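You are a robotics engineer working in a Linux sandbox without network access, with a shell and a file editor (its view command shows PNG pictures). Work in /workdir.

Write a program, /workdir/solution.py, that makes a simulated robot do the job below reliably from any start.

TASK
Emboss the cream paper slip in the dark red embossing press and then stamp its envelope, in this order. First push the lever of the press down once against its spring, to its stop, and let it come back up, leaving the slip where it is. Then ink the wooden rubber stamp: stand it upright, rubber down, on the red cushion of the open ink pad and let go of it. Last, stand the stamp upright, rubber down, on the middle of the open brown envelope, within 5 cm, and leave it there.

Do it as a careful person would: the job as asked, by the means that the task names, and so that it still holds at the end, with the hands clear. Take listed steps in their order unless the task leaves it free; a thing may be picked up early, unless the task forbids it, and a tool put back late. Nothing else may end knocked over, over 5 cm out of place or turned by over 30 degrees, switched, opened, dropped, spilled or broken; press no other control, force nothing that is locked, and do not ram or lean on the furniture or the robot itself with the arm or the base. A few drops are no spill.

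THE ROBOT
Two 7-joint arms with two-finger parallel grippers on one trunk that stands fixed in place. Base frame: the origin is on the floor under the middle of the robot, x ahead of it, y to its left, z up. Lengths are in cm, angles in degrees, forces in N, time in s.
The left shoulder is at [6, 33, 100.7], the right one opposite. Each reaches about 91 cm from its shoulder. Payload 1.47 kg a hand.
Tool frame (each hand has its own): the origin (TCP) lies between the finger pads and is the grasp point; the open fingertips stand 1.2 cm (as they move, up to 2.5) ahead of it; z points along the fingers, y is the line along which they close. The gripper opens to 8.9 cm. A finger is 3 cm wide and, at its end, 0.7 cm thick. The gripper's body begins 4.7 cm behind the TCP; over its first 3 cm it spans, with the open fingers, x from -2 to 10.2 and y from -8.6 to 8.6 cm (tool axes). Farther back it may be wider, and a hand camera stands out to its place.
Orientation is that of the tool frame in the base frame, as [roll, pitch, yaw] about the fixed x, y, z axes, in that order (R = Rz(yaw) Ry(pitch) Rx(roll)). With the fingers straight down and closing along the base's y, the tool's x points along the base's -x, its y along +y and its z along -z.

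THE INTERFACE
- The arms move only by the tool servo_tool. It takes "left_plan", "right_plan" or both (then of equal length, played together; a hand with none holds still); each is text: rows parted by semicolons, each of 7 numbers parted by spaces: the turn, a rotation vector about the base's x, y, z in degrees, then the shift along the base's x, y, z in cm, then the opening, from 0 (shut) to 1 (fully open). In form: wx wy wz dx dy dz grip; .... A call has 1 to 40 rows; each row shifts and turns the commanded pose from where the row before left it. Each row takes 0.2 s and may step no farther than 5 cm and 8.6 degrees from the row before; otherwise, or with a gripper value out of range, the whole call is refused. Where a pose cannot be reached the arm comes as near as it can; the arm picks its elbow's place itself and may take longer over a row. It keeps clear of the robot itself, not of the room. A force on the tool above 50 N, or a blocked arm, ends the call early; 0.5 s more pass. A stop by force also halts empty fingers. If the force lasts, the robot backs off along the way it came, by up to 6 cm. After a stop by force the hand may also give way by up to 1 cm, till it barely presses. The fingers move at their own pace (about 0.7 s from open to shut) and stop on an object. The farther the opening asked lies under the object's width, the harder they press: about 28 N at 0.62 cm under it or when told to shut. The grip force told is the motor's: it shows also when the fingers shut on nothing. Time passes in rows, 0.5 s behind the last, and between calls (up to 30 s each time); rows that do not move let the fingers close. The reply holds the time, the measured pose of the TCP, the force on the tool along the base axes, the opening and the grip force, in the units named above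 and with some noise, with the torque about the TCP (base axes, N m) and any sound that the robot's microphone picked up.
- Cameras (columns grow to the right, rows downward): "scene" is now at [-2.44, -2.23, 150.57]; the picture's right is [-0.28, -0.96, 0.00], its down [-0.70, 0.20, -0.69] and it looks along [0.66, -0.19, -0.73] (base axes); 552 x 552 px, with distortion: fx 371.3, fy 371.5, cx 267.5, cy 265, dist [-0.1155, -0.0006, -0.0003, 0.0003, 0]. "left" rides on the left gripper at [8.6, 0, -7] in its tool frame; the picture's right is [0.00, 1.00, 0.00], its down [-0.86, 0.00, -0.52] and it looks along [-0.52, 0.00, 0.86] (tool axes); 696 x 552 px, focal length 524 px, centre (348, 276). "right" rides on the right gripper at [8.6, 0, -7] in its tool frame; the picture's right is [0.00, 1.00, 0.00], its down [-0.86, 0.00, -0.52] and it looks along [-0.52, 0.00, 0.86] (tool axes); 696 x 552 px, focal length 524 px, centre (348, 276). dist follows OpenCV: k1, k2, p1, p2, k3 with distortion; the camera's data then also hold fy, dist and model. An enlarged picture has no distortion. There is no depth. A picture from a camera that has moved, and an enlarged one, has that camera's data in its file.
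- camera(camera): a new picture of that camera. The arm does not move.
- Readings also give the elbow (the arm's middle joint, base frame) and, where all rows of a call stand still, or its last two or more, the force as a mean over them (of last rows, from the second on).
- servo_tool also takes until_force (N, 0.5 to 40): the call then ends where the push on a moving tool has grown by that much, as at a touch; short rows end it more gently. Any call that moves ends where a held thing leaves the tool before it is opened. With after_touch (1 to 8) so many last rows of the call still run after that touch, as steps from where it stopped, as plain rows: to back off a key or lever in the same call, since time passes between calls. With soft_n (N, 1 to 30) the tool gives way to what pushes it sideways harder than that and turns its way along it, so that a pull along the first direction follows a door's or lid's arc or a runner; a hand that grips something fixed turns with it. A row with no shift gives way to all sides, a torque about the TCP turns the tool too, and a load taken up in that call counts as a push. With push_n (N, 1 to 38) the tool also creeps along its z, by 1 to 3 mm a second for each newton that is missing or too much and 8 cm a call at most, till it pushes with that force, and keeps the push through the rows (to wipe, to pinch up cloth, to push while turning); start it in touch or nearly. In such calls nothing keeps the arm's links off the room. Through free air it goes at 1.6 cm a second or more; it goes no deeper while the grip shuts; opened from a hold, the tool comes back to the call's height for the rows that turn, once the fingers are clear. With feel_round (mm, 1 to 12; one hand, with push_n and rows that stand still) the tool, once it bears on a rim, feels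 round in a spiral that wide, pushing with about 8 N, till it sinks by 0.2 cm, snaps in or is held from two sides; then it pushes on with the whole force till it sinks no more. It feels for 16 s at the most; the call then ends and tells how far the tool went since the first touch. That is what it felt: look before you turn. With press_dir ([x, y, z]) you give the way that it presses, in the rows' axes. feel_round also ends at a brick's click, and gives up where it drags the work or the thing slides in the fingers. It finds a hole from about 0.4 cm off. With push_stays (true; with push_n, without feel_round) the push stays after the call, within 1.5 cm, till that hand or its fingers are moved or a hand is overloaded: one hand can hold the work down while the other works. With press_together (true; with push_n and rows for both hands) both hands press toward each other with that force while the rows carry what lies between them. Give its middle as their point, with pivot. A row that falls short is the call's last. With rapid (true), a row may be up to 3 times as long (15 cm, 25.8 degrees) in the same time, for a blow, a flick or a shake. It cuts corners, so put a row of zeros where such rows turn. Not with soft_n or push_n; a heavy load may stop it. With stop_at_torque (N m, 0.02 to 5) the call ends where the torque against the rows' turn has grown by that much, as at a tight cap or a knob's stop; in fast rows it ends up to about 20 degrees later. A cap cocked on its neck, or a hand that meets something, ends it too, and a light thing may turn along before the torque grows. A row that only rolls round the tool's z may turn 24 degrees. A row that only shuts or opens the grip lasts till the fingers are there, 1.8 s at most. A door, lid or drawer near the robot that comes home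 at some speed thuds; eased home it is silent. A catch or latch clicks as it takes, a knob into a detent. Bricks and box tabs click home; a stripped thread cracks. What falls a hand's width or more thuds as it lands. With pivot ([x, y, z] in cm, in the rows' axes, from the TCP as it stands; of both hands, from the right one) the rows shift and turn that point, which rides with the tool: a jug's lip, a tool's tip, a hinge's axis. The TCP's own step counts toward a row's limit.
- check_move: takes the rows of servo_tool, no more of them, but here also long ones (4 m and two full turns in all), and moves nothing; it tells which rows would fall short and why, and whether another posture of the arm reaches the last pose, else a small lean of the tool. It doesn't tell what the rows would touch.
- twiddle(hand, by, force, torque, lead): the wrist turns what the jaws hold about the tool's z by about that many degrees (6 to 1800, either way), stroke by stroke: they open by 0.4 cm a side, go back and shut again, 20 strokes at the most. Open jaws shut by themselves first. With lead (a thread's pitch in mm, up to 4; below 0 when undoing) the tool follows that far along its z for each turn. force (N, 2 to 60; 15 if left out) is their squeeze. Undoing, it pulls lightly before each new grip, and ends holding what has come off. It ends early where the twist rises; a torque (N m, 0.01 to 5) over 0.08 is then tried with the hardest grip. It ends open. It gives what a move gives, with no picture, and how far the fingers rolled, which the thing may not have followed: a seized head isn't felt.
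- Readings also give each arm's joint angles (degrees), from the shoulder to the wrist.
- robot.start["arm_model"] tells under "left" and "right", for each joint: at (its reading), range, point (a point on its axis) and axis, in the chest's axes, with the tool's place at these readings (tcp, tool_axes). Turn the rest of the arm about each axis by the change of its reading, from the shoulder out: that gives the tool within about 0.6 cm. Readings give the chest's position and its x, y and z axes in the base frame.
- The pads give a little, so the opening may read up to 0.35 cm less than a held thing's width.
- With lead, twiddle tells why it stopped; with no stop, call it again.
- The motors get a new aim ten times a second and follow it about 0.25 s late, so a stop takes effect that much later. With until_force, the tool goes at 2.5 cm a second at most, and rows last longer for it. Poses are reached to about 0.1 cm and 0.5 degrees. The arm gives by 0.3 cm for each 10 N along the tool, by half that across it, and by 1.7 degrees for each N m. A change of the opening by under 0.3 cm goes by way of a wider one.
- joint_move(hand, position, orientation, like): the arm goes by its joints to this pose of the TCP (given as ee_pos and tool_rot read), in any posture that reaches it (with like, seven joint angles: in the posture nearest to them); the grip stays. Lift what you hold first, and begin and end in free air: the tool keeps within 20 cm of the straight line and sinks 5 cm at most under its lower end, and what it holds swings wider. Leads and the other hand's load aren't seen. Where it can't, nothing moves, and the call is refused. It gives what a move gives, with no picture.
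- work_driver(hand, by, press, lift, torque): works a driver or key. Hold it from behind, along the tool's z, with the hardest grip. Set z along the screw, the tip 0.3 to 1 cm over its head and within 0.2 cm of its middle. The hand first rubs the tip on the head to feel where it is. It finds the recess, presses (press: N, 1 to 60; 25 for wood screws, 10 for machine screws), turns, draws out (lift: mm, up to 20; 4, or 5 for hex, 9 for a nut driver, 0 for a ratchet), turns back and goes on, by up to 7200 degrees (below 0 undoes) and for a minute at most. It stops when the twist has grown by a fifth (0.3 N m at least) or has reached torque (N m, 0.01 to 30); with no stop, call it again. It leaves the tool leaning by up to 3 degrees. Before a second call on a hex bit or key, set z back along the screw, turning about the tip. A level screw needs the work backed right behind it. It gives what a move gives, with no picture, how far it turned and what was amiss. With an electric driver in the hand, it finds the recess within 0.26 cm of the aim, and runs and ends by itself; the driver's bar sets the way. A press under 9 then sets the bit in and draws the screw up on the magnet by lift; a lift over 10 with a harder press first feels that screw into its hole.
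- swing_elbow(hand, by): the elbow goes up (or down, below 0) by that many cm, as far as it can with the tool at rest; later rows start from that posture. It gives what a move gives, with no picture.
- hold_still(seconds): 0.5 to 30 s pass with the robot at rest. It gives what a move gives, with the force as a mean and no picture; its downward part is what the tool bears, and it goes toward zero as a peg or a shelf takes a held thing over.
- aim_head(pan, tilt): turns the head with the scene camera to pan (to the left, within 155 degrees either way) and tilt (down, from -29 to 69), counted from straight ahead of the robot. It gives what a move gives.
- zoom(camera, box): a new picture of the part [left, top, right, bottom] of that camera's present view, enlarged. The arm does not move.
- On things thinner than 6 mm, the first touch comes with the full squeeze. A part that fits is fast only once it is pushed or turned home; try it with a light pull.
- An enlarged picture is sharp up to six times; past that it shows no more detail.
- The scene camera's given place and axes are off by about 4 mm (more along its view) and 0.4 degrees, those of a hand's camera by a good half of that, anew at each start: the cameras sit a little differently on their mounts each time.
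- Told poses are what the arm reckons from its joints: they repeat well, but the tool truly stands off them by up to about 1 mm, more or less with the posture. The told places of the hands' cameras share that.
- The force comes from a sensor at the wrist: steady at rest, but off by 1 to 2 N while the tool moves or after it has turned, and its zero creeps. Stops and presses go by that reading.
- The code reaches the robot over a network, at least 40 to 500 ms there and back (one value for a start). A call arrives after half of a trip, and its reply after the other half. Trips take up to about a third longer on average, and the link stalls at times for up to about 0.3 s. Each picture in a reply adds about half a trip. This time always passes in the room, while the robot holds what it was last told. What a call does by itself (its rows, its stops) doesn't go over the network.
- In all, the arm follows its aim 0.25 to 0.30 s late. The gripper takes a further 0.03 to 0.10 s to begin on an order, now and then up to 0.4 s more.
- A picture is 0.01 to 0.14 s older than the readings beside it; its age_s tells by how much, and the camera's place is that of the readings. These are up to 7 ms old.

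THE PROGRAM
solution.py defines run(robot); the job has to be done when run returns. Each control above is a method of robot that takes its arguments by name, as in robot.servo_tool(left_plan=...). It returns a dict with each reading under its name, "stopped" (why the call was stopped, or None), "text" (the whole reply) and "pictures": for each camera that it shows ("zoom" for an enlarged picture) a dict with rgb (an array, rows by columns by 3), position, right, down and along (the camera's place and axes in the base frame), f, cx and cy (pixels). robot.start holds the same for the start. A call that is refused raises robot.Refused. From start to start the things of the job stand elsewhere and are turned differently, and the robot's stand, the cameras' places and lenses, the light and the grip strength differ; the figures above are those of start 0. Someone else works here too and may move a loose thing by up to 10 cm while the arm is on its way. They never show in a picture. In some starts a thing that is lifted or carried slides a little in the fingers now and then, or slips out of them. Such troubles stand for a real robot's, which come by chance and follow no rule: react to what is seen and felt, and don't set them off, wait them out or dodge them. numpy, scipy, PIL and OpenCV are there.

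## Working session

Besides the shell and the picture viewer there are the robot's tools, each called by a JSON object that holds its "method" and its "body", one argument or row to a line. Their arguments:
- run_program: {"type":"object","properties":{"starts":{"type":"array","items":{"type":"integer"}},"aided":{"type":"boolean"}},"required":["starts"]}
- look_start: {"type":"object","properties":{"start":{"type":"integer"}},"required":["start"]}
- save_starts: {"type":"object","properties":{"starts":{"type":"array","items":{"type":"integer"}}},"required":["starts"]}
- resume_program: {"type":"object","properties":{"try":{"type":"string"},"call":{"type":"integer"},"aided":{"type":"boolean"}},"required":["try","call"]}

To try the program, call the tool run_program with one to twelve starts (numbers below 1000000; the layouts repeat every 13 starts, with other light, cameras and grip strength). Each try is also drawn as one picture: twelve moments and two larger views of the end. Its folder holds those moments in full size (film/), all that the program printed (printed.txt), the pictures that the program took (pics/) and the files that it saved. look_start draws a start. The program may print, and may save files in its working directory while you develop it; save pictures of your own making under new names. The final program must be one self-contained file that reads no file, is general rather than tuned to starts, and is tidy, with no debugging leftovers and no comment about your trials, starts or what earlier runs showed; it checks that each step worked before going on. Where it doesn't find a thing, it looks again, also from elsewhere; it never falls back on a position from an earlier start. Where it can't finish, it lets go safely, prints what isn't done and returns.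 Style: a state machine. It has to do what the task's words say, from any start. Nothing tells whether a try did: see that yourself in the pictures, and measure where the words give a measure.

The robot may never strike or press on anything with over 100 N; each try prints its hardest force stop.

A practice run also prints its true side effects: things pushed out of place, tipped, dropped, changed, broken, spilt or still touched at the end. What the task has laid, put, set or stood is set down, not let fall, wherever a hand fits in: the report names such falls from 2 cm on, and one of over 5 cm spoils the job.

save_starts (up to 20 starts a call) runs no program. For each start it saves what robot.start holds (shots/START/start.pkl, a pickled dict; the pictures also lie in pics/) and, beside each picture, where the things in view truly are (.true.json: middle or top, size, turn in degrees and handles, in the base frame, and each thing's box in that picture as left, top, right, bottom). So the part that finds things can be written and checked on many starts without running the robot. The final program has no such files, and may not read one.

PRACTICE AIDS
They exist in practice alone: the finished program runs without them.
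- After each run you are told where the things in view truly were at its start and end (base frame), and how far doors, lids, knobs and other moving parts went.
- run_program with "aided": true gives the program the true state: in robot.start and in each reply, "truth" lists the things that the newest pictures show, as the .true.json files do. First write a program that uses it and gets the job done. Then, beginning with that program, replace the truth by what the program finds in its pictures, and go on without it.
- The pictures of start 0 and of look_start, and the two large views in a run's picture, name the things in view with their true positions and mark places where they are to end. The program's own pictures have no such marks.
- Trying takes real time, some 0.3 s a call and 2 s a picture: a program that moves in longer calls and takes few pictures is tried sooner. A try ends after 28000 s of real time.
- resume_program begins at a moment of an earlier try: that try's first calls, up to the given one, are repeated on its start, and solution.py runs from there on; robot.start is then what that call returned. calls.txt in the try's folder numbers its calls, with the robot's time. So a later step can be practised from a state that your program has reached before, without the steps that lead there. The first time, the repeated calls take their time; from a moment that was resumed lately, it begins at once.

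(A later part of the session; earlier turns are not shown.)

{"method": "run_program", "body": {
  "starts": [21,22,25],
  "aided": true
}}

```text
start 21: the program ran to its end; ended at 121 s after 85 calls; force stops 0; side effects: none; picture: runs/008_start21/film.png
truly, at the start (base frame, cm): embosser lever middle [64.9, -15.0, 84.6], turned to -24.0 degrees (shut -24.0, open 1.0); rubber stamp middle [81.0, -24.9, 78.9], turned 103.0 degrees; ink pad middle [84.0, -9.0, 75.6], turned 180.0 degrees; open kraft envelope middle [83.8, -39.0, 75.0], turned 180.0 degrees; right tape on the garden painting middle [55.2, -34.6, 75.0], turned -91.0 degrees; garden painting middle [60.7, -34.7, 75.0], turned 180.0 degrees
truly, at the end (base frame, cm): embosser lever middle [64.9, -15.0, 84.6], turned to -24.0 degrees (shut -24.0, open 1.0); rubber stamp middle [80.9, -39.0, 79.0], turned 148.0 degrees; ink pad middle [84.0, -9.1, 75.6], turned 180.0 degrees; open kraft envelope middle [83.9, -39.0, 75.0], turned 180.0 degrees; magenta pencil middle [74.0, 1.7, 78.0], turned 7.0 degrees; cream paper scrap middle [64.2, -15.0, 76.2], turned 180.0 degrees; card embosser middle [65.0, -15.0, 77.5], turned -90.0 degrees; size seven round brush middle [68.3, -3.7, 75.3], turned 8.0 degrees; lentil doughnut middle [69.1, 1.6, 76.6]; lentil doughnut middle [64.0, 1.4, 76.7]; size double zero fine brush middle [66.7, -3.0, 75.2], turned -173.0 degrees; steel bowl middle [66.5, 3.3, 76.6], turned 180.0 degrees; chutney cup middle [66.9, 6.3, 77.1], turned 180.0 degrees; top tape on the unfinished painting middle [82.1, -2.3, 75.1], turned 180.0 degrees; ink pad lid middle [84.0, -16.3, 75.3], turned to 180.0 degrees (shut 0.0, open 180.0); striped paper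 straw middle [90.5, -30.5, 85.2], turned -180.0 degrees
truly, parts that move: embosser lever turns from -24 (shut) to 1 (open) degrees: -24 at the start, -24 to -0.3 on the way, -24 at the end; ink pad lid turns from 0 (shut) to 180 (open) degrees: 180 at the start, 180 to 180 on the way, 180 at the end
  table 74.86
The slip is embossed and the lever is back up.
  plan swing -35 20 lean 32 gaps 3.4 3.2 4.7 err [-0.   0.   0.3]
The stamp stands on the ink cushion.
  plan swing 0 0 lean 32 gaps 5.1 5.8 8.4 err [0.1 0.1 0.4]
The stamp stands on the envelope.

start 22: the program ran to its end; ended at 198 s after 132 calls; force stops 0; side effects: none; picture: runs/008_start22/film.png
truly, at the start (base frame, cm): embosser lever middle [64.9, -5.0, 84.6], turned to -24.0 degrees (shut -24.0, open 1.0); rubber stamp middle [77.7, -16.0, 78.9], turned 101.0 degrees; ink pad middle [84.0, 1.0, 75.6], turned 180.0 degrees; open kraft envelope middle [83.8, -29.0, 75.0], turned 180.0 degrees; lentil doughnut middle [64.0, 11.4, 76.7]; right tape on the garden painting middle [55.2, -24.6, 75.0], turned -91.0 degrees; right tape on the yellow painting middle [55.4, -39.6, 75.0], turned -90.0 degrees; chutney cup middle [66.9, 16.3, 77.1], turned 180.0 degrees; steel bowl middle [66.5, 13.3, 76.6], turned 180.0 degrees; top tape on the garden painting middle [59.0, -32.8, 75.1], turned 179.0 degrees; garden painting middle [60.7, -24.7, 75.0], turned 180.0 degrees; size double zero fine brush middle [66.8, 7.0, 75.2], turned -173.0 degrees; cream paper scrap middle [64.2, -5.0, 76.2], turned 180.0 degrees; lentil doughnut middle [69.1, 11.6, 76.6]; size seven round brush middle [68.3, 6.3, 75.3], turned 8.0 degrees; yellow painting middle [60.8, -39.2, 75.0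], turned 180.0 degrees
truly, at the end (base frame, cm): embosser lever middle [64.9, -5.0, 84.6], turned to -24.0 degrees (shut -24.0, open 1.0); rubber stamp middle [81.0, -28.9, 79.0], turned 106.0 degrees; ink pad middle [84.1, 0.9, 75.6], turned 180.0 degrees; open kraft envelope middle [83.8, -29.0, 75.0], turned 180.0 degrees; cream paper scrap middle [64.2, -5.0, 76.2], turned 180.0 degrees; card embosser middle [65.0, -5.0, 77.5], turned -90.0 degrees; striped paper straw middle [90.5, -20.5, 85.2], turned -180.0 degrees; bottom tape on the garden painting middle [61.7, -16.5, 75.1], turned 178.0 degrees; flared glass middle [90.3, -19.1, 82.4], turned 180.0 degrees; size seven round brush middle [68.3, 6.3, 75.3], turned 8.0 degrees; ink pad lid middle [84.1, -6.4, 75.3], turned to 180.0 degrees (shut 0.0, open 180.0); left tape on the garden painting middle [66.2, -25.3, 75.0], turned -90.0 degrees; magenta pencil middle [74.0, 11.7, 78.0], turned 7.0 degrees; size double zero fine brush middle [66.8, 7.0, 75.2], turned -173.0 degrees; garden painting middle [60.7, -24.7, 75.0], turned 180.0 degrees; lentil doughnut middle [69.1, 11.6, 76.6]
truly, parts that move: embosser lever turns from -24 (shut) to 1 (open) degrees: -24 at the start, -24 to -0.3 on the way, -24 at the end; ink pad lid turns from 0 (shut) to 180 (open) degrees: 180 at the start, 180 to 180 on the way, 180 at the end
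  table 74.65
The slip is embossed and the lever is back up.
  plan swing 10 20 lean 46 gaps 2.6 3.1 3.0 err [ 0.1 -0.1  0.2]
GRASP: the stamp is not where it was
  plan swing 4 20 lean 46 gaps 2.9 3.1 3.3 err [ 0.1 -0.1  0.2]
  plan swing 5 15 lean 44 gaps 2.5 3.8 3.0 err [ 0.1 -0.1  0.3]
The stamp stands on the ink cushion.
  plan swing 10 0 lean 44 gaps 2.8 3.9 8.3 err [ 0.2 -0.   0.1]
The stamp stands on the envelope.

start 25: the program ran to its end; ended at 126 s after 86 calls; force stops 0; side effects: none; picture: runs/008_start25/film.png
truly, at the start (base frame, cm): embosser lever middle [64.9, -10.0, 84.6], turned to -24.0 degrees (shut -24.0, open 1.0); rubber stamp middle [81.4, -20.6, 78.9], turned 67.0 degrees; ink pad middle [84.0, -4.0, 75.6], turned 180.0 degrees; open kraft envelope middle [83.8, -34.0, 75.0], turned 180.0 degrees
truly, at the end (base frame, cm): embosser lever middle [64.9, -10.0, 84.6], turned to -24.0 degrees (shut -24.0, open 1.0); rubber stamp middle [80.9, -34.0, 79.0], turned -33.0 degrees; ink pad middle [84.1, -4.0, 75.6], turned 180.0 degrees; open kraft envelope middle [83.8, -34.0, 75.0], turned 180.0 degrees; cream paper scrap middle [64.2, -10.0, 76.2], turned 180.0 degrees; card embosser middle [65.0, -10.0, 77.5], turned -90.0 degrees; magenta pencil middle [74.0, 6.7, 78.0], turned 7.0 degrees; size seven round brush middle [68.3, 1.3, 75.3], turned 8.0 degrees; striped paper straw middle [90.5, -25.5, 85.2], turned -180.0 degrees; size double zero fine brush middle [66.8, 2.0, 75.2], turned -173.0 degrees; lentil doughnut middle [69.1, 6.6, 76.6]; lentil doughnut middle [64.0, 6.4, 76.7]; bottom tape on the garden painting middle [61.7, -21.5, 75.1], turned 178.0 degrees; ink pad lid middle [84.0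, -11.2, 75.3], turned to 180.0 degrees (shut 0.0, open 180.0); steel bowl middle [66.5, 8.3, 76.6], turned 180.0 degrees; flared glass middle [90.3, -24.1, 82.4], turned 180.0 degrees
truly, parts that move: embosser lever turns from -24 (shut) to 1 (open) degrees: -24 at the start, -24 to -0.2 on the way, -24 at the end; ink pad lid turns from 0 (shut) to 180 (open) degrees: 180 at the start, 180 to 180 on the way, 180 at the end
  table 74.69
The slip is embossed and the lever is back up.
  plan swing 40 -20 lean 36 gaps 4.4 3.5 4.1 err [-0.  -0.1  0.1]
The stamp stands on the ink cushion.
  plan swing 30 0 lean 42 gaps 1.6 5.1 8.6 err [-0.  -0.   0.4]
The stamp stands on the envelope.
```

```bash
cd /workdir && wc -l main.py harness.py && sed -n 1,420p main.py
```

```text
  960 main.py
   43 harness.py
 1003 total
"""Emboss the slip in the press, ink the rubber stamp and stand it on the envelope.

The right hand does the job and finds everything with its own camera. The state machine is the
class Job at the end of the file. Lengths are in cm, angles in degrees, forces in N.
"""

from dataclasses import dataclass
from enum import Enum, auto
from functools import cached_property
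from itertools import combinations, product

import cv2
import numpy as np
from scipy.ndimage import map_coordinates
from scipy.optimize import minimize
from scipy.spatial import cKDTree
from scipy.spatial.transform import Rotation

UP = np.array([0.0, 0.0, 1.0])


# ---------------------------------------------------------------- geometry

@dataclass
class Pose:
    position: np.ndarray
    rotation: Rotation

    def apply(self, points):
        return self.position + self.rotation.apply(points)

    def moved(self, shift, turn=0.0):
        """This pose, shifted along the base's axes and turned about the vertical."""
        return Pose(self.position + shift, yawed(turn) * self.rotation)

    @property
    def yaw(self):
        return bearing(self.rotation.apply([1, 0, 0]))


def yawed(degrees):
    return Rotation.from_euler("z", degrees, degrees=True)


def bearing(direction):
    return float(np.degrees(np.arctan2(direction[1], direction[0])))


def wrapped(angle, period):
    return (angle + period / 2) % period - period / 2


def unit(vector):
    return vector / np.linalg.norm(vector, axis=-1, keepdims=True)


def at_height(point, z):
    return np.array([point[0], point[1], z], float)


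def level_distance(a, b):
    return float(np.hypot(a[0] - b[0], a[1] - b[1]))


def rectangle(length, width, z=0.0):
    return np.array([(i * length / 2, j * width / 2, z) for i, j in ((1, 1), (-1, 1), (-1, -1), (1, -1))])


def ring(radius, z=0.0, count=24):
    angles = np.linspace(0.0, 2 * np.pi, count, endpoint=False)
    return np.c_[radius * np.cos(angles), radius * np.sin(angles), np.full(count, z)]


def along_path(corners, count):
    """`count` points on each leg of a path, without the corners."""
    return np.vstack([np.linspace(a, b, count + 2)[1:-1] for a, b in zip(corners, corners[1:])])


def hull(points):
    return cv2.convexHull(np.float32(points))[:, 0].astype(float)


def along_outline(polygon, count):
    """Evenly spread points on a counter-clockwise polygon, with their outward normals."""
    sides = np.roll(polygon, -1, axis=0) - polygon
    lengths = np.linalg.norm(sides, axis=1)
    ends = np.cumsum(lengths)
    places = (np.arange(count) + 0.5) / count * ends[-1]
    side = np.searchsorted(ends, places)
    direction = unit(sides[side])
    normals = np.zeros_like(direction)
    normals[:, 0], normals[:, 1] = direction[:, 1], -direction[:, 0]
    return polygon[side] + direction * (places - ends[side] + lengths[side])[:, None], normals


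def beyond(polygon, points):
    """How far each point lies outside a convex counter-clockwise polygon (below 0: inside)."""
    sides = np.roll(polygon, -1, axis=0) - polygon
    normals = unit(np.c_[sides[:, 1], -sides[:, 0]])
    return (points[..., :2] @ normals.T - (polygon[:, :2] * normals).sum(axis=1)).max(axis=-1)


def best_fit(score, steps):
    """The numbers near zero that give the highest score, and that score."""
    simplex = np.vstack([np.zeros(len(steps)), np.eye(len(steps))])
    fit = minimize(lambda x: -score(x * steps), simplex[0], method="Nelder-Mead",
                   options={"initial_simplex": simplex, "xatol": 0.03, "fatol": 1e-3})
    return fit.x * steps, -fit.fun


# ---------------------------------------------------------------- the things, each in its own frame

@dataclass(frozen=True)
class Colour:
    hue: float
    spread: float
    saturation: tuple
    value: tuple


@dataclass(frozen=True, eq=False)
class Face:
    """The top of a flat thing: its outline, its height over the table and how it looks."""
    name: str
    outline: np.ndarray
    height: float
    colour: Colour
    smooth: bool = False

    @property
    def radius(self):
        return np.linalg.norm(self.outline, axis=1).max()


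TAN = Colour(31, 11, (0.25, 0.78), (0.25, 1.0))
PRESS = Face("press", rectangle(23.0, 12.4), 1.2, Colour(-14, 27, (0.1, 0.65), (0.12, 0.8)))
SLIP = Face("slip", rectangle(11.0, 5.8), 1.2, Colour(45, 20, (0.08, 0.42), (0.5, 1.0)))
PADDLE = Face("lever's paddle", rectangle(4.8, 3.4), 13.8, Colour(0, 180, (0.0, 0.25), (0.05, 0.5)))
CUSHION = Face("ink cushion", rectangle(9.9, 6.1), 1.15, Colour(-4, 12, (0.45, 0.9), (0.45, 1.0)))
ENVELOPE = Face("envelope", np.array([(-6.5, 8, 0), (-6.5, -8, 0), (5.5, -8, 0), (12.5, 0, 0), (5.5, 8, 0)]),
                0.1, TAN, smooth=True)

# The press: from the middle of its plate's top, with x toward the hinge of the lever.
HINGE = np.array([9.5, 0.0, 2.4])
PADDLE_AT_REST = np.array([-4.6, 0.0, 12.7])
LEVER_SWING = 24.0
LEVER = np.vstack([along_path([(11.5, y, 3.8), (6.5, y, 3.8), (-2.2, y, 11.6), (-7.2, y, 14.2)], 8)
                   for y in (-1.7, 0.0, 1.7)])

# The stamp: from the middle of its knob, with x along its block.
KNOB_HEIGHT = 6.1
KNOB_RADIUS = 1.56
KNOB = np.vstack([ring(r, z) for r, z in ((0.72, -3.1), (KNOB_RADIUS, -0.4), (1.52, 0.5), (1.0, 1.2), (0.2, 1.7))])
BLOCK = np.vstack([corner + ring(0.3, z, 8) for corner in rectangle(5.5, 2.5) for z in (-5.7, -4.7)])
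RUBBER = rectangle(5.7, 2.7, -KNOB_HEIGHT)
WOOD_SPOTS = np.vstack([ring(0.5, 0.5, 5), ring(1.05, 0.3, 11)]
                       + [rectangle(length, width, -4.6) for length in (3.4, 4.2, 5.0) for width in (0.7, 2.0)])

# The hand, in the tool frame.
CAMERA_SEAT = np.array([8.6, 0.0, -7.0])
CAMERA_DOWN_LEAN = 31.0
SHUT_TIP = 2.25
OPEN_FINGER_EDGE = np.array([(1.55, -5.15, -0.73), (1.55, -5.13, 0.86), (1.55, -4.57, 0.86),
                             (1.2, -4.43, 0.98), (-1.32, -4.43, 0.93), (-1.31, -4.43, -0.67)])
# Balls (x, y, z, radius) that cover the half-open hand up to the wrist, and a stamp in it (base axes).
HAND_BALLS = np.array([(0, side * y, z, r) for side in (-1, 1)
                       for y, z, r in ((3.4, 0.4, 1.8), (4.4, -2.5, 1.9), (6.2, -5.8, 2.3), (2.5, -9.5, 3.8))]
                      + [(0, 0, -14, 4.0), (0, 0, -19, 4.2), (0, 0, -24, 4.5), (8.6, 0, -6.5, 2.6)])
STAMP_BALLS = np.array([(0, 0, 0, 1.6), (0, 0, -4.8, 3.5)])


# ---------------------------------------------------------------- seeing

@dataclass
class Picture:
    rgb: np.ndarray
    eye: np.ndarray
    axes: np.ndarray
    focal: float
    middle: np.ndarray
    tool: Pose
    opening: float

    def pixels(self, points):
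        rays = (points - self.eye) @ self.axes.T
        return self.middle - 0.5 + self.focal * rays[..., :2] / np.maximum(rays[..., 2:], 1e-3)

    def field(self, z):
        """The middle and the reach of what is in sight on a level plane."""
        depth = (z - self.eye[2]) / self.axes[2, 2]
        return self.eye + depth * self.axes[2], 1.1 * depth * self.middle[0] / self.focal

    @cached_property
    def unhidden(self):
        """The mask of the pixels that the fingers leave free."""
        mask = np.ones(self.rgb.shape[:2], np.float32)
        inner = self.opening / 2
        tip = SHUT_TIP - 1.2 * (self.opening / 8.9) ** 2
        for side in (-1, 1):
            finger = [(x, side * y, z) for x in (-1.5, 1.7)
                      for y, z in ((inner, tip), (inner + 1.0, tip), (inner + 2.5, -4.0), (inner, -4.0))]
            cv2.fillConvexPoly(mask, np.int32(hull(self.pixels(self.tool.apply(finger)))), 0)
        return mask


class TopView:
    """A picture redrawn on the level plane through `centre`; columns run along x, rows along y."""

    def __init__(self, picture, centre, reach, cell=0.1):
        self.eye = picture.eye
        self.cell = cell
        self.corner = centre - [reach, reach, 0]
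        steps = np.arange(int(2 * reach / cell) + 1)
        self.grid = self.points(np.stack(np.meshgrid(steps, steps), axis=-1))
        source = np.float32(picture.pixels(self.grid))
        shrink = cell * picture.focal / np.linalg.norm(self.eye - centre)
        rgb = cv2.GaussianBlur(picture.rgb, (0, 0), max(0.6, 0.4 * shrink))
        self.rgb = cv2.remap(rgb, source, None, cv2.INTER_LINEAR, borderMode=cv2.BORDER_REPLICATE)
        self.seen = cv2.remap(picture.unhidden, source, None, cv2.INTER_NEAREST)

    def points(self, pixels):
        return self.corner + self.cell * np.asarray(pixels) @ np.eye(2, 3)

    def pixels(self, points):
        rays = points - self.eye
        on_plane = self.eye + rays * (self.corner[2] - self.eye[2]) / rays[:, 2:]
        return (on_plane - self.corner)[:, :2] / self.cell

    def blur(self, image, size):
        return cv2.GaussianBlur(image, (0, 0), size / self.cell)

    def coloured(self, colour):
        hue, saturation, value = cv2.split(cv2.cvtColor(self.blur(self.rgb, 0.07), cv2.COLOR_RGB2HSV))
        return self.seen * ((np.abs(wrapped(hue - colour.hue, 360)) <= colour.spread)
                            & (saturation >= colour.saturation[0]) & (saturation <= colour.saturation[1])
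                            & (value >= colour.value[0]) & (value <= colour.value[1]))

    def looks_like(self, face):
        return self.coloured(face.colour) * (self.smooth if face.smooth else 1)

    @cached_property
    def gradients(self):
        """The squared relative change of brightness per cm, and its parts by the doubled angle."""
        dy, dx = np.gradient(np.log(self.blur(self.rgb, 0.06) + 0.08), self.cell, axis=(0, 1))
        return (dx * dx + dy * dy).mean(axis=2), (dx * dx - dy * dy).mean(axis=2), (2 * dx * dy).mean(axis=2)

    @cached_property
    def edges(self):
        """The cosine and sine of the edges' doubled angle, fading to 0 where there is no edge."""
        square, cosine, sine = self.gradients
        return self.seen * cosine / (square + 0.1), self.seen * sine / (square + 0.1)

    @cached_property
    def smooth(self):
        """1 on a plain surface, 0 on a patterned one."""
        return np.clip(2.0 - self.blur(np.sqrt(self.gradients[0]), 0.15) / 0.55, 0, 1)

    @cached_property
    def wood(self):
        return self.blur(self.coloured(TAN), 0.1) * self.smooth

    @cached_property
    def pattern(self):
        """The fine texture, from -1 to 1, whatever the light."""
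        logs = np.log(self.rgb.mean(axis=2) + 0.08)
        return np.tanh(6 * (self.blur(logs, 0.15) - self.blur(logs, 0.8)))


def sample(image, pixels):
    return map_coordinates(image, [pixels[..., 1], pixels[..., 0]], order=1)


def seat_error(pictures):
    """How far the camera sits off its told place (in its own axes), from where the open fingers show."""
    first = pictures[0]
    grey = cv2.GaussianBlur(np.log(np.mean([p.rgb for p in pictures], axis=(0, 3)) + 0.04), (0, 0), 1.5)
    edge = along_path(OPEN_FINGER_EDGE, 12)
    onward = edge + 0.01 * np.repeat(np.diff(OPEN_FINGER_EDGE, axis=0), 12, axis=0)
    points = first.tool.apply(np.vstack([edge, onward * [1, -1, 1]]))
    tangents = unit(first.pixels(first.tool.apply(np.vstack([onward, edge * [1, -1, 1]]))) - first.pixels(points))
    outward = 2 * np.c_[tangents[:, 1], -tangents[:, 0]]

    def contrast(errors):
        pixels = first.pixels(points - (errors @ first.axes)[..., None, :])
        return np.tanh(4 * (sample(grey, pixels + outward) - sample(grey, pixels - outward))).mean(axis=-1)

    trials = np.array(list(product(np.arange(-0.84, 0.85, 0.07), repeat=3)))
    rough = trials[np.argmax(np.concatenate([contrast(part) for part in np.array_split(trials, 25)]))]
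    change, score = best_fit(lambda x: contrast(rough + x), [0.04, 0.04, 0.08])
    return rough + change if score > 0.4 else np.zeros(3)


def table_height(pictures, centre):
    """The height of the plane on which pictures from different places agree, or None."""
    def agreement(z, cell):
        views = [TopView(picture, at_height(centre, z), 20, cell) for picture in pictures]
        pairs = [(a.pattern * a.seen * b.seen, b.pattern * a.seen * b.seen) for a, b in combinations(views, 2)]
        return 2 * sum((a * b).mean() for a, b in pairs) / (sum((a * a + b * b).mean() for a, b in pairs) + 0.01)

    rough = max(pictures[0].eye[2] - np.geomspace(28, 66, 64), key=lambda z: agreement(z, 0.4))
    score, z = max((agreement(z, 0.2), z) for z in rough + np.arange(-0.6, 0.65, 0.1))
    return z if score > 0.3 else None


def face_match(view, mask, face, pose):
    """How well the face's colour ends at its outline, from 0 to 1; a small part may be hidden."""
    points, normals = along_outline(pose.apply(face.outline), 80)
    inner, outer = (view.pixels(np.vstack([points + side * gap * normals for gap in (0.15, 0.4, 0.7)]))
                    for side in (-1, 1))
    seen = sample(view.seen, inner) * sample(view.seen, outer)
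    return ((sample(mask, inner) - sample(mask, outer)) * seen).mean() / max(seen.mean(), 0.9)


def fit_face(picture, face, guess):
    """The score and the pose of a face that lies close to the guess."""
    view = TopView(picture, guess.position, face.radius + 3)
    mask = view.blur(view.looks_like(face), 0.12)
    change, score = best_fit(lambda x: face_match(view, mask, face, guess.moved([x[0], x[1], 0], x[2])),
                             [0.4, 0.4, 3.0])
    return score, guess.moved([change[0], change[1], 0], change[2])


def guess_face(picture, face, z, near):
    """The pose at which the face's shape best covers its colour."""
    view = TopView(picture, *(picture.field(z) if near is None else (at_height(near, z), face.radius + 4)), 0.15)
    cell = 3 * view.cell
    mask = view.blur(view.looks_like(face), 0.2)[::3, ::3]
    half = int(face.radius / cell) + 4
    steps = cell * np.arange(-half, half + 1)
    grid = np.stack(np.meshgrid(steps, steps), axis=-1)
    guesses = []
    for yaw in range(0, 360, 6):
        out = beyond(yawed(yaw).apply(face.outline), grid)
        inner, outer = (out < 0) & (out > -2.5), (out > 0) & (out < 1.2)
        cover = cv2.filter2D(mask, -1, inner / inner.sum() - outer / outer.sum(), borderType=cv2.BORDER_CONSTANT)
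        _, score, _, place = cv2.minMaxLoc(cover)
        guesses.append((score, place, yaw))
    _, place, yaw = max(guesses)
    return Pose(view.points(3 * np.array(place)), yawed(yaw))


def find_face(pictures, face, table, near=None):
    """The pose of a face from the picture that shows it best and most squarely, or None."""
    fits = []
    for picture in pictures:
        score, pose = fit_face(picture, face, guess_face(picture, face, table + face.height, near))
        if score > 0.38:
            fits.append((score - 0.005 * level_distance(pose.position, picture.eye), pose))
    return max(fits, key=lambda fit: fit[0])[1] if fits else None


def still_there(picture, face, pose, held_stamp):
    """Whether the part of a face that shows past the fingers and the held stamp is where it was."""
    view = TopView(picture, pose.position, face.radius + 2)
    shown = view.seen.copy()
    stamp_outline = np.int32(hull(view.pixels(held_stamp.apply(np.vstack([KNOB, BLOCK])))))
    cv2.fillConvexPoly(shown, stamp_outline, 0)
    cv2.polylines(shown, [stamp_outline], True, 0, int(1.0 / view.cell))
    mask = view.looks_like(face)
    out = beyond(pose.apply(face.outline), view.grid)
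    inner, outer = shown * ((out < -0.2) & (out > -2.0)), shown * ((out > 0.2) & (out < 1.5))
    return (mask * inner).sum() / (inner.sum() + 1) - 2 * (mask * outer).sum() / (outer.sum() + 1) > 0.4


def stamp_match(view, pose):
    """How well the outlines of the knob and the block, and plain wood within them, show at this pose."""
    knob = hull(view.pixels(pose.apply(KNOB)))
    block = hull(view.pixels(pose.apply(BLOCK)))
    scores = []
    for outline, count in ((knob, 40), (block, 70)):
        points, normals = along_outline(outline, count)
        weight = np.ones(count) if outline is knob else np.clip(beyond(knob, points) * view.cell / 0.2, 0, 1)
        x, y = normals.T
        edge = sample(view.edges[0], points) * (x * x - y * y) + sample(view.edges[1], points) * 2 * x * y
        scores.append((edge * weight).sum() / ((sample(view.seen, points) * weight).sum() + 4))
    spots = view.pixels(pose.apply(WOOD_SPOTS))
    weight = np.clip(np.abs(beyond(knob, spots)) * view.cell / 0.4, 0, 1) ** 2
    scores.append((sample(view.wood, spots) * weight).sum() / ((sample(view.seen, spots) * weight).sum() + 2))
    return np.cbrt(np.prod(np.maximum(scores, 0.01)))


def knob_spots(view, count):
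    """The places that look most like a round wooden knob."""
    steps = view.cell * np.arange(-24, 25)
    x, y = np.meshgrid(steps, steps)
    radius, angle = np.hypot(x, y), np.arctan2(y, x)
    rim = np.exp(-0.5 * ((radius - KNOB_RADIUS - 0.03) / 0.09) ** 2)
    disc = np.float32(radius < 1.1)
    roundness = sum(cv2.filter2D(edge, -1, rim * wave(2 * angle)) for edge, wave in zip(view.edges, (np.cos, np.sin)))
    likeness = roundness * cv2.filter2D(view.wood, -1, disc)
    for _ in range(count):
        place = cv2.minMaxLoc(likeness)[3]
        cv2.circle(likeness, place, 8, 0, -1)
        yield view.points(place)


def fit_stamp(pictures, knob):
    """The score and the pose of an upright stamp with its knob about here; two pictures also give its height."""
    views = [TopView(picture, knob, 8.0, 0.08) for picture in pictures]
    views = [view for view in views if sample(view.seen, view.pixels(knob + ring(1.0))).mean() > 0.9]
    if not views:
        return 0.0, None
    guess = max((Pose(knob, yawed(yaw)) for yaw in range(-90, 90, 6)),
                key=lambda pose: sum(stamp_match(view, pose) for view in views))

    def changed(x):
        return guess.moved([x[1], x[2], x[3:].sum()], x[0])

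    change, score = best_fit(lambda x: np.mean([stamp_match(view, changed(x)) for view in views]),
                             [3.0, 0.15, 0.15, 0.3] if len(views) > 1 else [3.0, 0.15, 0.15])
    return score, changed(change)


def find_stamp(pictures, knob_heights, near=None):
    """The pose of the upright stamp whose knob is at about one of these heights, or None."""
    spots = []
    for picture in pictures:
        z = knob_heights[0]
        view = TopView(picture, *(picture.field(z) if near is None else (at_height(near, z), 4.5)), 0.08)
        for spot, z in product(knob_spots(view, 2), knob_heights):
```

```bash
cd /workdir && sed -n 420,1100p main.py
```

```text
        for spot, z in product(knob_spots(view, 2), knob_heights):
            knob = picture.eye + (spot - picture.eye) * (z - picture.eye[2]) / (spot[2] - picture.eye[2])
            if all(np.linalg.norm(knob - other) > 0.4 for other in spots):
                spots.append(knob)
    score, pose = max((fit_stamp(pictures, knob) for knob in spots), key=lambda fit: fit[0])
    return pose if score > 0.5 else None


def tall_spots(pictures, centre, table):
    """The places on the table that tall things hide: there, no two pictures agree."""
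    views = [TopView(picture, at_height(centre, table), 32, 0.2) for picture in pictures]
    flat = np.zeros(views[0].seen.shape, bool)
    for a, b in combinations(views, 2):
        mismatch = a.blur((a.pattern - b.pattern) ** 2, 0.5) / (a.blur(a.pattern ** 2 + b.pattern ** 2, 0.5) + 0.1)
        lit = a.blur(np.minimum(a.rgb, b.rgb).max(axis=2), 0.5) > 0.12
        flat |= (a.seen * b.seen > 0) & lit & (mismatch < 0.45)
    hidden = np.uint8(~flat & (sum(view.seen for view in views) > 1))
    hidden = cv2.morphologyEx(hidden, cv2.MORPH_OPEN, cv2.getStructuringElement(cv2.MORPH_ELLIPSE, (17, 17)))
    return views[0].grid[::3, ::3][hidden[::3, ::3] > 0]


# ---------------------------------------------------------------- planning

SHOULDER = np.array([6.0, -33.0, 100.7])
WRIST_BEHIND = 24.7
WRIST_ASIDE = 7.6
WRIST_REACH = 63.6
GRIP_BELOW_KNOB = 0.3
CARRY_GAP = 1.8


def outward(point):
    return bearing(point - SHOULDER)


def hand_pose(position, heading, lean):
    """The fingers lean from straight down toward the heading, with the camera on their upper side."""
    return Pose(np.asarray(position, float), Rotation.from_euler("xyz", [180, -lean, heading], degrees=True))


def viewing_pose(eye):
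    """The pose of the hand whose camera looks straight down from this place."""
    pose = hand_pose(eye, outward(eye) / 2, CAMERA_DOWN_LEAN)
    return pose.moved(-pose.rotation.apply(CAMERA_SEAT))


def backed_off(pose, distance):
    return pose.moved(distance * (0.25 * UP - pose.rotation.apply(UP)))


def wrist_of(pose):
    """The middle of the wrist, when it lies toward the shoulder, and the axis that it bends about."""
    fingers = pose.rotation.apply(UP)
    behind = pose.position - WRIST_BEHIND * fingers
    axis = unit(np.cross(fingers, SHOULDER - behind))
    return behind + WRIST_ASIDE * np.cross(axis, fingers), axis


def least_lean(position, heading, lowest):
    """The smallest lean of the fingers at which the arm reaches this place, or None."""
    for lean in range(lowest, 57, 2):
        if np.linalg.norm(wrist_of(hand_pose(position, heading, lean))[0] - SHOULDER) < WRIST_REACH:
            return lean
    return None


def clearance(pose, obstacles):
    """The smallest gap between the obstacles and the forearm, the hand and a stamp in it."""
    wrist, axis = wrist_of(pose)
    forearm = unit(SHOULDER - wrist)
    arm = [wrist - 5 * axis, wrist, wrist + 5 * axis, wrist + 5 * forearm, wrist + 10 * forearm]
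    centres = np.vstack([pose.apply(HAND_BALLS[:, :3]), pose.position + STAMP_BALLS[:, :3], arm])
    return (obstacles.query(centres)[0] - np.r_[HAND_BALLS[:, 3], STAMP_BALLS[:, 3], np.full(len(arm), 4.2)]).min()


def crowding(gap):
    return 8 * max(0.0, 3.0 - gap) ** 2


def between(a, b, share):
    turn = Rotation.from_rotvec(share * (b.rotation * a.rotation.inv()).as_rotvec())
    return Pose(a.position + share * (b.position - a.position), turn * a.rotation)


def plan_grips(source, target, wanted_turn, obstacles):
    """The hand's poses for taking the stamp and for setting it down, or None.

    Both lean alike, so that the stamp stays upright. Their headings differ by the wanted turn
    (None: any) as far as the arm's reach and the room around the hand allow.
    """
    def choices(position, swings):
        for swing in swings:
            lean = least_lean(position, outward(position) + swing, 32)
            if lean is not None:
                yield swing, lean

    plans = []
    for (swing_a, lean_a), (swing_b, lean_b) in product(choices(source, range(-35, 41, 5)),
                                                        choices(target, range(-20, 21, 5))):
        lean = max(lean_a, lean_b)
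        take = hand_pose(source, outward(source) + swing_a, lean)
        put = hand_pose(target, outward(target) + swing_b, lean)
        gaps = clearance(take, obstacles), clearance(put, obstacles)
        askew = 0.0 if wanted_turn is None else abs(wrapped(put.yaw - take.yaw - wanted_turn, 180))
        cost = max(0.0, askew - 8) + (swing_a ** 2 + swing_b ** 2) / 100 + sum(map(crowding, gaps))
        if min(gaps) > -2.0:
            plans.append((cost, take, put))
    return min(plans, key=lambda plan: plan[0])[1:] if plans else None


def plan_detour(start, end, obstacles):
    """The pose to pass on the way between two poses so as to keep clear of the obstacles."""
    aside = yawed(bearing(end.position - start.position)).apply([0, 1, 0])

    def cost(via):
        legs = (start, via), (via, end)
        gaps = [clearance(between(a, b, share), obstacles) for a, b in legs for share in np.linspace(0, 1, 6)]
        return sum(level_distance(a.position, b.position) for a, b in legs) + sum(map(crowding, gaps)) / 3

    return min((between(start, end, share).moved(side * aside)
                for share in (0.5, 0.3, 0.7) for side in np.arange(-7.5, 8, 1.5)), key=cost)


# ---------------------------------------------------------------- moving

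ROW_SECONDS = 0.2
ROWS_PER_CALL = 40
OPEN, HALF_OPEN, SHUT = 1.0, 0.68, 0.0


class Setback(Exception):
    """A step did not work."""


class Arm:
    """One arm, with the pose that it was last told and its latest readings."""

    def __init__(self, robot, side):
        self.robot = robot
        self.side = side
        self.reply = robot.start
        self.aim = self.pose
        self.grip = OPEN
        self.seat_error = np.zeros(3)

    @property
    def pose(self):
        return Pose(np.array(self.reply[f"{self.side}_ee_pos"], float),
                    Rotation.from_euler("xyz", self.reply[f"{self.side}_tool_rot"], degrees=True))

    @property
    def opening(self):
        return self.reply[f"{self.side}_gripper_width"]

    @property
    def upward_force(self):
        return self.reply[f"{self.side}_contact_force"][2]

    def play(self, rows, **options):
        """Run rows of turns and shifts; returns why they ended early or fell short, or None."""
        for first in range(0, len(rows), ROWS_PER_CALL):
            plan = "; ".join(" ".join(f"{value:.4f}" for value in (*row, self.grip))
                             for row in rows[first:first + ROWS_PER_CALL])
            self.reply = self.robot.servo_tool(**{f"{self.side}_plan": plan}, **options)
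            trouble = self.reply["stopped"] or next((key for key in self.reply if "out of reach" in key), None)
            if trouble:
                self.aim = self.pose
                return trouble
        return None

    def try_move(self, *poses, speed=18.0, **options):
        """Go through the poses in straight lines; returns why the hand did not get there, or None."""
        rows = []
        for start, end in zip((self.aim, *poses), poses):
            turn = (end.rotation * start.rotation.inv()).as_rotvec(degrees=True)
            shift = end.position - start.position
            count = int(max(np.linalg.norm(shift) / (speed * ROW_SECONDS), np.linalg.norm(turn) / 6.0)) + 1
            rows += [np.r_[turn, shift] / count] * count
        trouble = self.play(rows, **options)
        if not trouble:
            self.aim = poses[-1]
        return trouble

    def move(self, *poses, **options):
        trouble = self.try_move(*poses, **options)
        if trouble:
            raise Setback(f"a move ended early: {trouble}")

    def touch(self, *poses, speed, force):
        """Go through the poses until something pushes back; returns whether it did."""
        self.try_move(*poses, speed=speed, until_force=force)
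        return bool(self.reply["stopped"])

    def rest(self, rows=1):
        self.play([np.zeros(6)] * rows)

    def set_grip(self, grip):
        self.grip = grip
        self.rest()

    def unwind(self, pose):
        """Go to a pose in free air by the joints, ending with the elbow up and the wrist untwisted."""
        self.reply = self.robot.joint_move(hand=self.side, position=pose.position.tolist(),
                                           orientation=pose.rotation.as_euler("xyz", degrees=True).tolist(),
                                           like=[outward(pose.position), 0, 0, 110, 0, 45, 0])
        self.aim = self.pose
        if self.reply["stopped"]:
            raise Setback(f"a move ended early: {self.reply['stopped']}")

    def look(self):
        """A picture from the hand at rest."""
        self.rest()
        shot = self.robot.camera(camera=self.side)["pictures"][self.side]
        axes = np.array([shot["right"], shot["down"], shot["along"]], float)
        return Picture(np.float32(shot["rgb"]) / 256, shot["position"] + self.seat_error @ axes, axes, shot["f"],
                       np.array([shot["cx"], shot["cy"]]), self.pose, self.opening)

    def calibrate(self, pictures):
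        """Correct the camera's place, in these pictures and in all later ones."""
        error = seat_error(pictures)
        self.seat_error = self.seat_error + error
        for picture in pictures:
            picture.eye = picture.eye + error @ picture.axes


# ---------------------------------------------------------------- the job

# Places for the camera that together cover what the right arm can reach, tried in this order.
LOOKOUTS = np.array([(72, -22, 122), (70, -42, 122), (64, -4, 122), (56, -26, 126)], float)
LEFT_HAND_REST = np.array([36.0, 38.0, 112.0])
MOST_SETBACKS = 10
MOST_OFF_MIDDLE = 2.5


class State(Enum):
    PREPARE = auto()
    SURVEY = auto()
    FIND_LEVER = auto()
    PUSH_LEVER = auto()
    CHECK_PRESS = auto()
    FIND_STAMP = auto()
    PLAN = auto()
    GRASP = auto()
    CARRY = auto()
    SET_DOWN = auto()
    RECOVER = auto()
    GIVE_UP = auto()
    END = auto()


class NotInSight(Setback):
    """A thing was not found from the present lookout."""


class Job:
    """Each state is a method that returns the next state, or raises Setback."""

    def __init__(self, robot):
        self.robot = robot
        self.arm = Arm(robot, "right")
        self.idle_arm = Arm(robot, "left")
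        self.prepared = False
        self.lever_pushed = False
        self.embossed = False
        self.destinations = [CUSHION, ENVELOPE]
        self.holding = False
        self.set_downs = 0
        self.just_set_down = False
        self.setbacks = 0
        self.misses = 0
        self.pictures = []
        self.table = self.press = self.paddle = self.slip = self.stamp = self.destination = None
        self.take = self.put = self.route = None

    def run(self):
        steps = {
            State.PREPARE: self.prepare,
            State.SURVEY: self.survey,
            State.FIND_LEVER: self.find_lever,
            State.PUSH_LEVER: self.push_lever,
            State.CHECK_PRESS: self.check_press,
            State.FIND_STAMP: self.find_stamp,
            State.PLAN: self.plan,
            State.GRASP: self.grasp,
            State.CARRY: self.carry,
            State.SET_DOWN: self.set_down,
            State.RECOVER: self.recover,
            State.GIVE_UP: self.give_up,
        }
        state = State.PREPARE
        while state is not State.END:
            try:
                state = steps[state]()
            except (Setback, self.robot.Refused) as trouble:
                print(f"{state.name}: {trouble}")
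                self.setbacks += 1
                self.misses += isinstance(trouble, NotInSight)
                if state is State.GIVE_UP:
                    state = State.END
                else:
                    state = State.RECOVER if self.setbacks < MOST_SETBACKS else State.GIVE_UP

    # ------------------------------------------------------------ states

    def prepare(self):
        """Take the left hand out of the way and bring the right one over the table."""
        self.idle_arm.move(Pose(LEFT_HAND_REST, self.idle_arm.aim.rotation))
        self.arm.unwind(viewing_pose(LOOKOUTS[self.setbacks % len(LOOKOUTS)]))
        self.prepared = True
        return State.SURVEY

    def survey(self):
        """Photograph the table from three places side by side."""
        eyes = [self.lookout + shift for shift in ((0, -13, 0), (2, 0, 0), (0, 13, 0))]
        if self.arm.aim.position[1] > self.lookout[1]:
            eyes.reverse()
        self.arm.grip = OPEN
        self.pictures = [self.look_from(eye) for eye in eyes]
        if self.table is None:
            self.arm.calibrate(self.pictures)
            self.table = table_height(self.pictures, self.lookout)
        if self.table is None:
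            raise NotInSight("the table is not in sight")
        if self.embossed:
            return State.FIND_STAMP
        return State.CHECK_PRESS if self.lever_pushed else State.FIND_LEVER

    def find_lever(self):
        """Look at the press from above, for the end that the paddle is at and for the slip."""
        self.press = self.find(PRESS)
        picture = self.look_from(self.press.position + 35 * UP)
        plate_score, plate = fit_face(picture, PRESS, self.press)
        ends = [plate, plate.moved(0, 180)]
        fits = [fit_face(picture, PADDLE, Pose(end.apply(PADDLE_AT_REST), end.rotation)) for end in ends]
        best = int(fits[1][0] > fits[0][0])
        self.press, (paddle_score, self.paddle) = ends[best], fits[best]
        self.slip = find_face([picture, *self.pictures], SLIP, self.table, near=plate.position)
        if min(plate_score, paddle_score) < 0.38 or self.slip is None:
            raise NotInSight("the press with its raised lever and the slip is not in sight")
        return State.PUSH_LEVER

    def push_lever(self):
        """Push the paddle along its arc to the stop with the shut fingers, and ease it back up."""
        ahead = outward(self.paddle.position)
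        heading = ahead + wrapped(self.press.yaw - ahead, 90)
        lean = least_lean(self.paddle.position, heading, 0)
        if lean is None:
            raise Setback("the lever is out of reach")

        def on_paddle(swing):
            lever = Rotation.from_euler("y", -swing, degrees=True).apply(PADDLE_AT_REST - HINGE)
            return hand_pose(self.press.apply(HINGE + lever) + (SHUT_TIP + 0.3) * UP, heading, lean)

        above = on_paddle(0).moved(2.5 * UP)
        self.arm.grip = SHUT
        self.arm.move(above.moved(4 * UP), above)
        free_force = self.arm.upward_force
        if self.arm.touch(*map(on_paddle, np.arange(0, LEVER_SWING + 7, 3)), speed=2.5, force=8):
            contact = self.arm.pose.position
            self.arm.move(self.arm.aim.moved(-0.9 * UP), speed=1.5)
            firm = self.arm.upward_force - free_force > 8 and contact[2] - self.arm.pose.position[2] < 0.4
            self.lever_pushed = firm and abs(contact[2] - on_paddle(LEVER_SWING).position[2]) < 2.0
        way_back = [pose for pose in map(on_paddle, np.arange(LEVER_SWING, -1, -3))
                    if pose.position[2] > self.arm.pose.position[2]]
        self.arm.move(*way_back, above, speed=4.0)
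        self.arm.move(above.moved(4 * UP))
        if not self.lever_pushed:
            raise Setback("the lever's stop was not felt")
        return State.CHECK_PRESS

    def check_press(self):
        """See that the lever has come back up and the slip has stayed."""
        self.arm.grip = OPEN
        picture = self.look_from(self.press.position + 35 * UP)
        score, paddle = fit_face(picture, PADDLE, self.paddle)
        if score < 0.38 or level_distance(paddle.position, self.paddle.position) > 0.5:
            raise NotInSight("the lever is not seen back up")
        slip = find_face([picture, *self.pictures], SLIP, self.table, near=self.press.position)
        if slip is None or level_distance(slip.position, self.slip.position) > 2.0:
            raise NotInSight("the slip is not seen in its place")
        self.embossed = True
        print("The slip is embossed and the lever is back up.")
        return State.SURVEY

    def find_stamp(self):
        """Find the stamp and, if it was just set down, judge whether it stands where it should."""
        self.stamp = find_stamp(self.pictures, self.table + KNOB_HEIGHT + np.array([0, CUSHION.height]))
        if self.stamp is None:
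            raise NotInSight("no upright stamp is in sight")
        if self.just_set_down and self.stands_on(self.destinations[0]):
            print(f"The stamp stands on the {self.destinations.pop(0).name}.")
            self.set_downs = 0
        self.just_set_down = False
        return State.PLAN if self.destinations else State.END

    def plan(self):
        """Choose how to take the stamp, which way to carry it and how to set it down."""
        face = self.destinations[0]
        if self.set_downs >= 4:
            return State.GIVE_UP
        self.destination = self.find(face)
        obstacles = self.obstacles()
        source = self.stamp.position - GRIP_BELOW_KNOB * UP
        target = self.destination.position + (KNOB_HEIGHT - GRIP_BELOW_KNOB) * UP
        grips = plan_grips(source, target, self.destination.yaw - self.stamp.yaw if face is CUSHION else None, obstacles)
        if grips is None:
            raise Setback(f"the hand cannot take the stamp to the {face.name}")
        self.take, self.put = grips
        level = self.table + CUSHION.height + CARRY_GAP + KNOB_HEIGHT - GRIP_BELOW_KNOB
        start, end = (Pose(at_height(pose.position, level), pose.rotation) for pose in grips)
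        self.route = [start, plan_detour(start, end, obstacles), end]
        return State.GRASP

    def grasp(self):
        """Close in on the knob, looking at each stage, and shut the fingers on it."""
        self.arm.move(backed_off(self.take, 17), backed_off(self.take, 10))
        self.follow_stamp(1.0)
        self.arm.grip = HALF_OPEN
        self.arm.move(backed_off(self.take, 4.5), speed=12.0)
        self.follow_stamp(0.8)
        self.arm.move(self.take, speed=2.5, until_force=6)
        self.follow_stamp(0.6)
        if level_distance(self.take.position, self.arm.pose.position) > 0.15:
            self.arm.move(self.arm.aim.moved(self.take.position - self.arm.pose.position))
        self.arm.set_grip(SHUT)
        self.holding = True
        self.check_grip("the fingers missed the knob")
        return State.CARRY

    def carry(self):
        """Carry the stamp low over the table, and see that its destination has not moved."""
        face = self.destinations[0]
        self.arm.move(self.route[0], speed=6.0)
        self.check_grip()
        self.arm.move(*self.route[1:], speed=11.0)
        picture = self.arm.look()
        self.check_grip()
        held = Pose(picture.tool.position + GRIP_BELOW_KNOB * UP, yawed(self.stamp.yaw + self.put.yaw - self.take.yaw))
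        if not still_there(picture, face, self.destination, held):
            raise Setback(f"the {face.name} is not where it was")
        return State.SET_DOWN

    def set_down(self):
        """Stand the stamp on its destination and let go of it."""
        self.lower(self.put)
        self.check_grip()
        self.release()
        self.set_downs += 1
        self.just_set_down = True
        return State.SURVEY

    def recover(self):
        """Free the hand and look at everything anew."""
        if not self.prepared:
            return State.PREPARE
        self.free_hand()
        return State.SURVEY

    def give_up(self):
        """Say what is not done, and leave the hand empty and clear."""
        undone = ["embossing the slip"] * (not self.embossed)
        undone += [f"standing the stamp on the {face.name}" for face in self.destinations]
        print(f"Not done: {', '.join(undone)}.")
        self.free_hand()
        return State.END

    # ------------------------------------------------------------ what the states share

    @property
    def lookout(self):
        return LOOKOUTS[self.misses % len(LOOKOUTS)]

    def look_from(self, eye):
        self.arm.move(viewing_pose(eye))
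        return self.arm.look()

    def find(self, face):
        pose = find_face(self.pictures, face, self.table)
        if pose is None:
            raise NotInSight(f"the {face.name} is not in sight")
        return pose

    def stands_on(self, face):
        place = self.find(face)
        if abs(self.stamp.position[2] - KNOB_HEIGHT - place.position[2]) > 0.8:
            return False
        if face is ENVELOPE:
            return level_distance(self.stamp.position, place.position) < MOST_OFF_MIDDLE
        return beyond(place.apply(face.outline), self.stamp.apply(RUBBER)).max() < 0.1

    def obstacles(self):
        """Points on the lever and on columns over whatever else stands tall on the table."""
        spots = tall_spots(self.pictures, self.lookout, self.table)
        spots = spots[(np.linalg.norm((spots - self.stamp.position)[:, :2], axis=1) > 5.0)
                      & (beyond(self.press.apply(PRESS.outline), spots) > 1.5)]
        return cKDTree(np.vstack([self.press.apply(LEVER)] + [spots + z * UP for z in np.arange(1.0, 15.5, 2.0)]))

    def follow_stamp(self, tolerance):
        """Correct the grip's place from a new picture."""
        seen = find_stamp([self.arm.look()], [self.stamp.position[2]], near=self.stamp.position)
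        if seen is None or level_distance(seen.position, self.stamp.position) > tolerance:
            raise Setback("the stamp is not where it was")
        shift = seen.position - self.stamp.position
        self.stamp, self.take, self.route[0] = (pose.moved(shift) for pose in (self.stamp, self.take, self.route[0]))

    def knob_in_fingers(self):
        return self.holding and 2.2 < self.arm.opening < 2 * KNOB_RADIUS + 0.4

    def check_grip(self, complaint="the stamp has slipped out of the fingers"):
        if not self.knob_in_fingers():
            raise Setback(complaint)

    def lower(self, pose):
        if not self.arm.touch(pose.moved(-1.0 * UP), speed=1.2, force=3):
            raise Setback("nothing was felt under the stamp")

    def release(self):
        """Open the fingers and draw the hand back and up."""
        self.arm.set_grip(max(HALF_OPEN, self.arm.grip))
        self.holding = False
        here = self.arm.aim
        self.arm.move(backed_off(here, 4.5), speed=7.0)
        self.arm.move(backed_off(here, 15))

    def free_hand(self):
        """Put a held stamp back where it was taken, and lift the hand off the table."""
        if self.knob_in_fingers():
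            self.arm.try_move(Pose(at_height(self.arm.aim.position, self.route[0].position[2]), self.arm.aim.rotation),
                              speed=6.0)
            self.arm.try_move(self.route[1], self.route[0], speed=9.0)
        if self.knob_in_fingers():
            self.arm.touch(self.arm.aim.moved(-4.0 * UP), speed=1.2, force=3)
        if self.holding:
            self.release()
        elif self.table is not None and self.arm.aim.position[2] < self.table + 20:
            self.arm.move(self.arm.aim.moved(4 * UP), speed=7.0)
            self.arm.move(backed_off(self.arm.aim, 11))


def run(robot):
    Job(robot).run()
```

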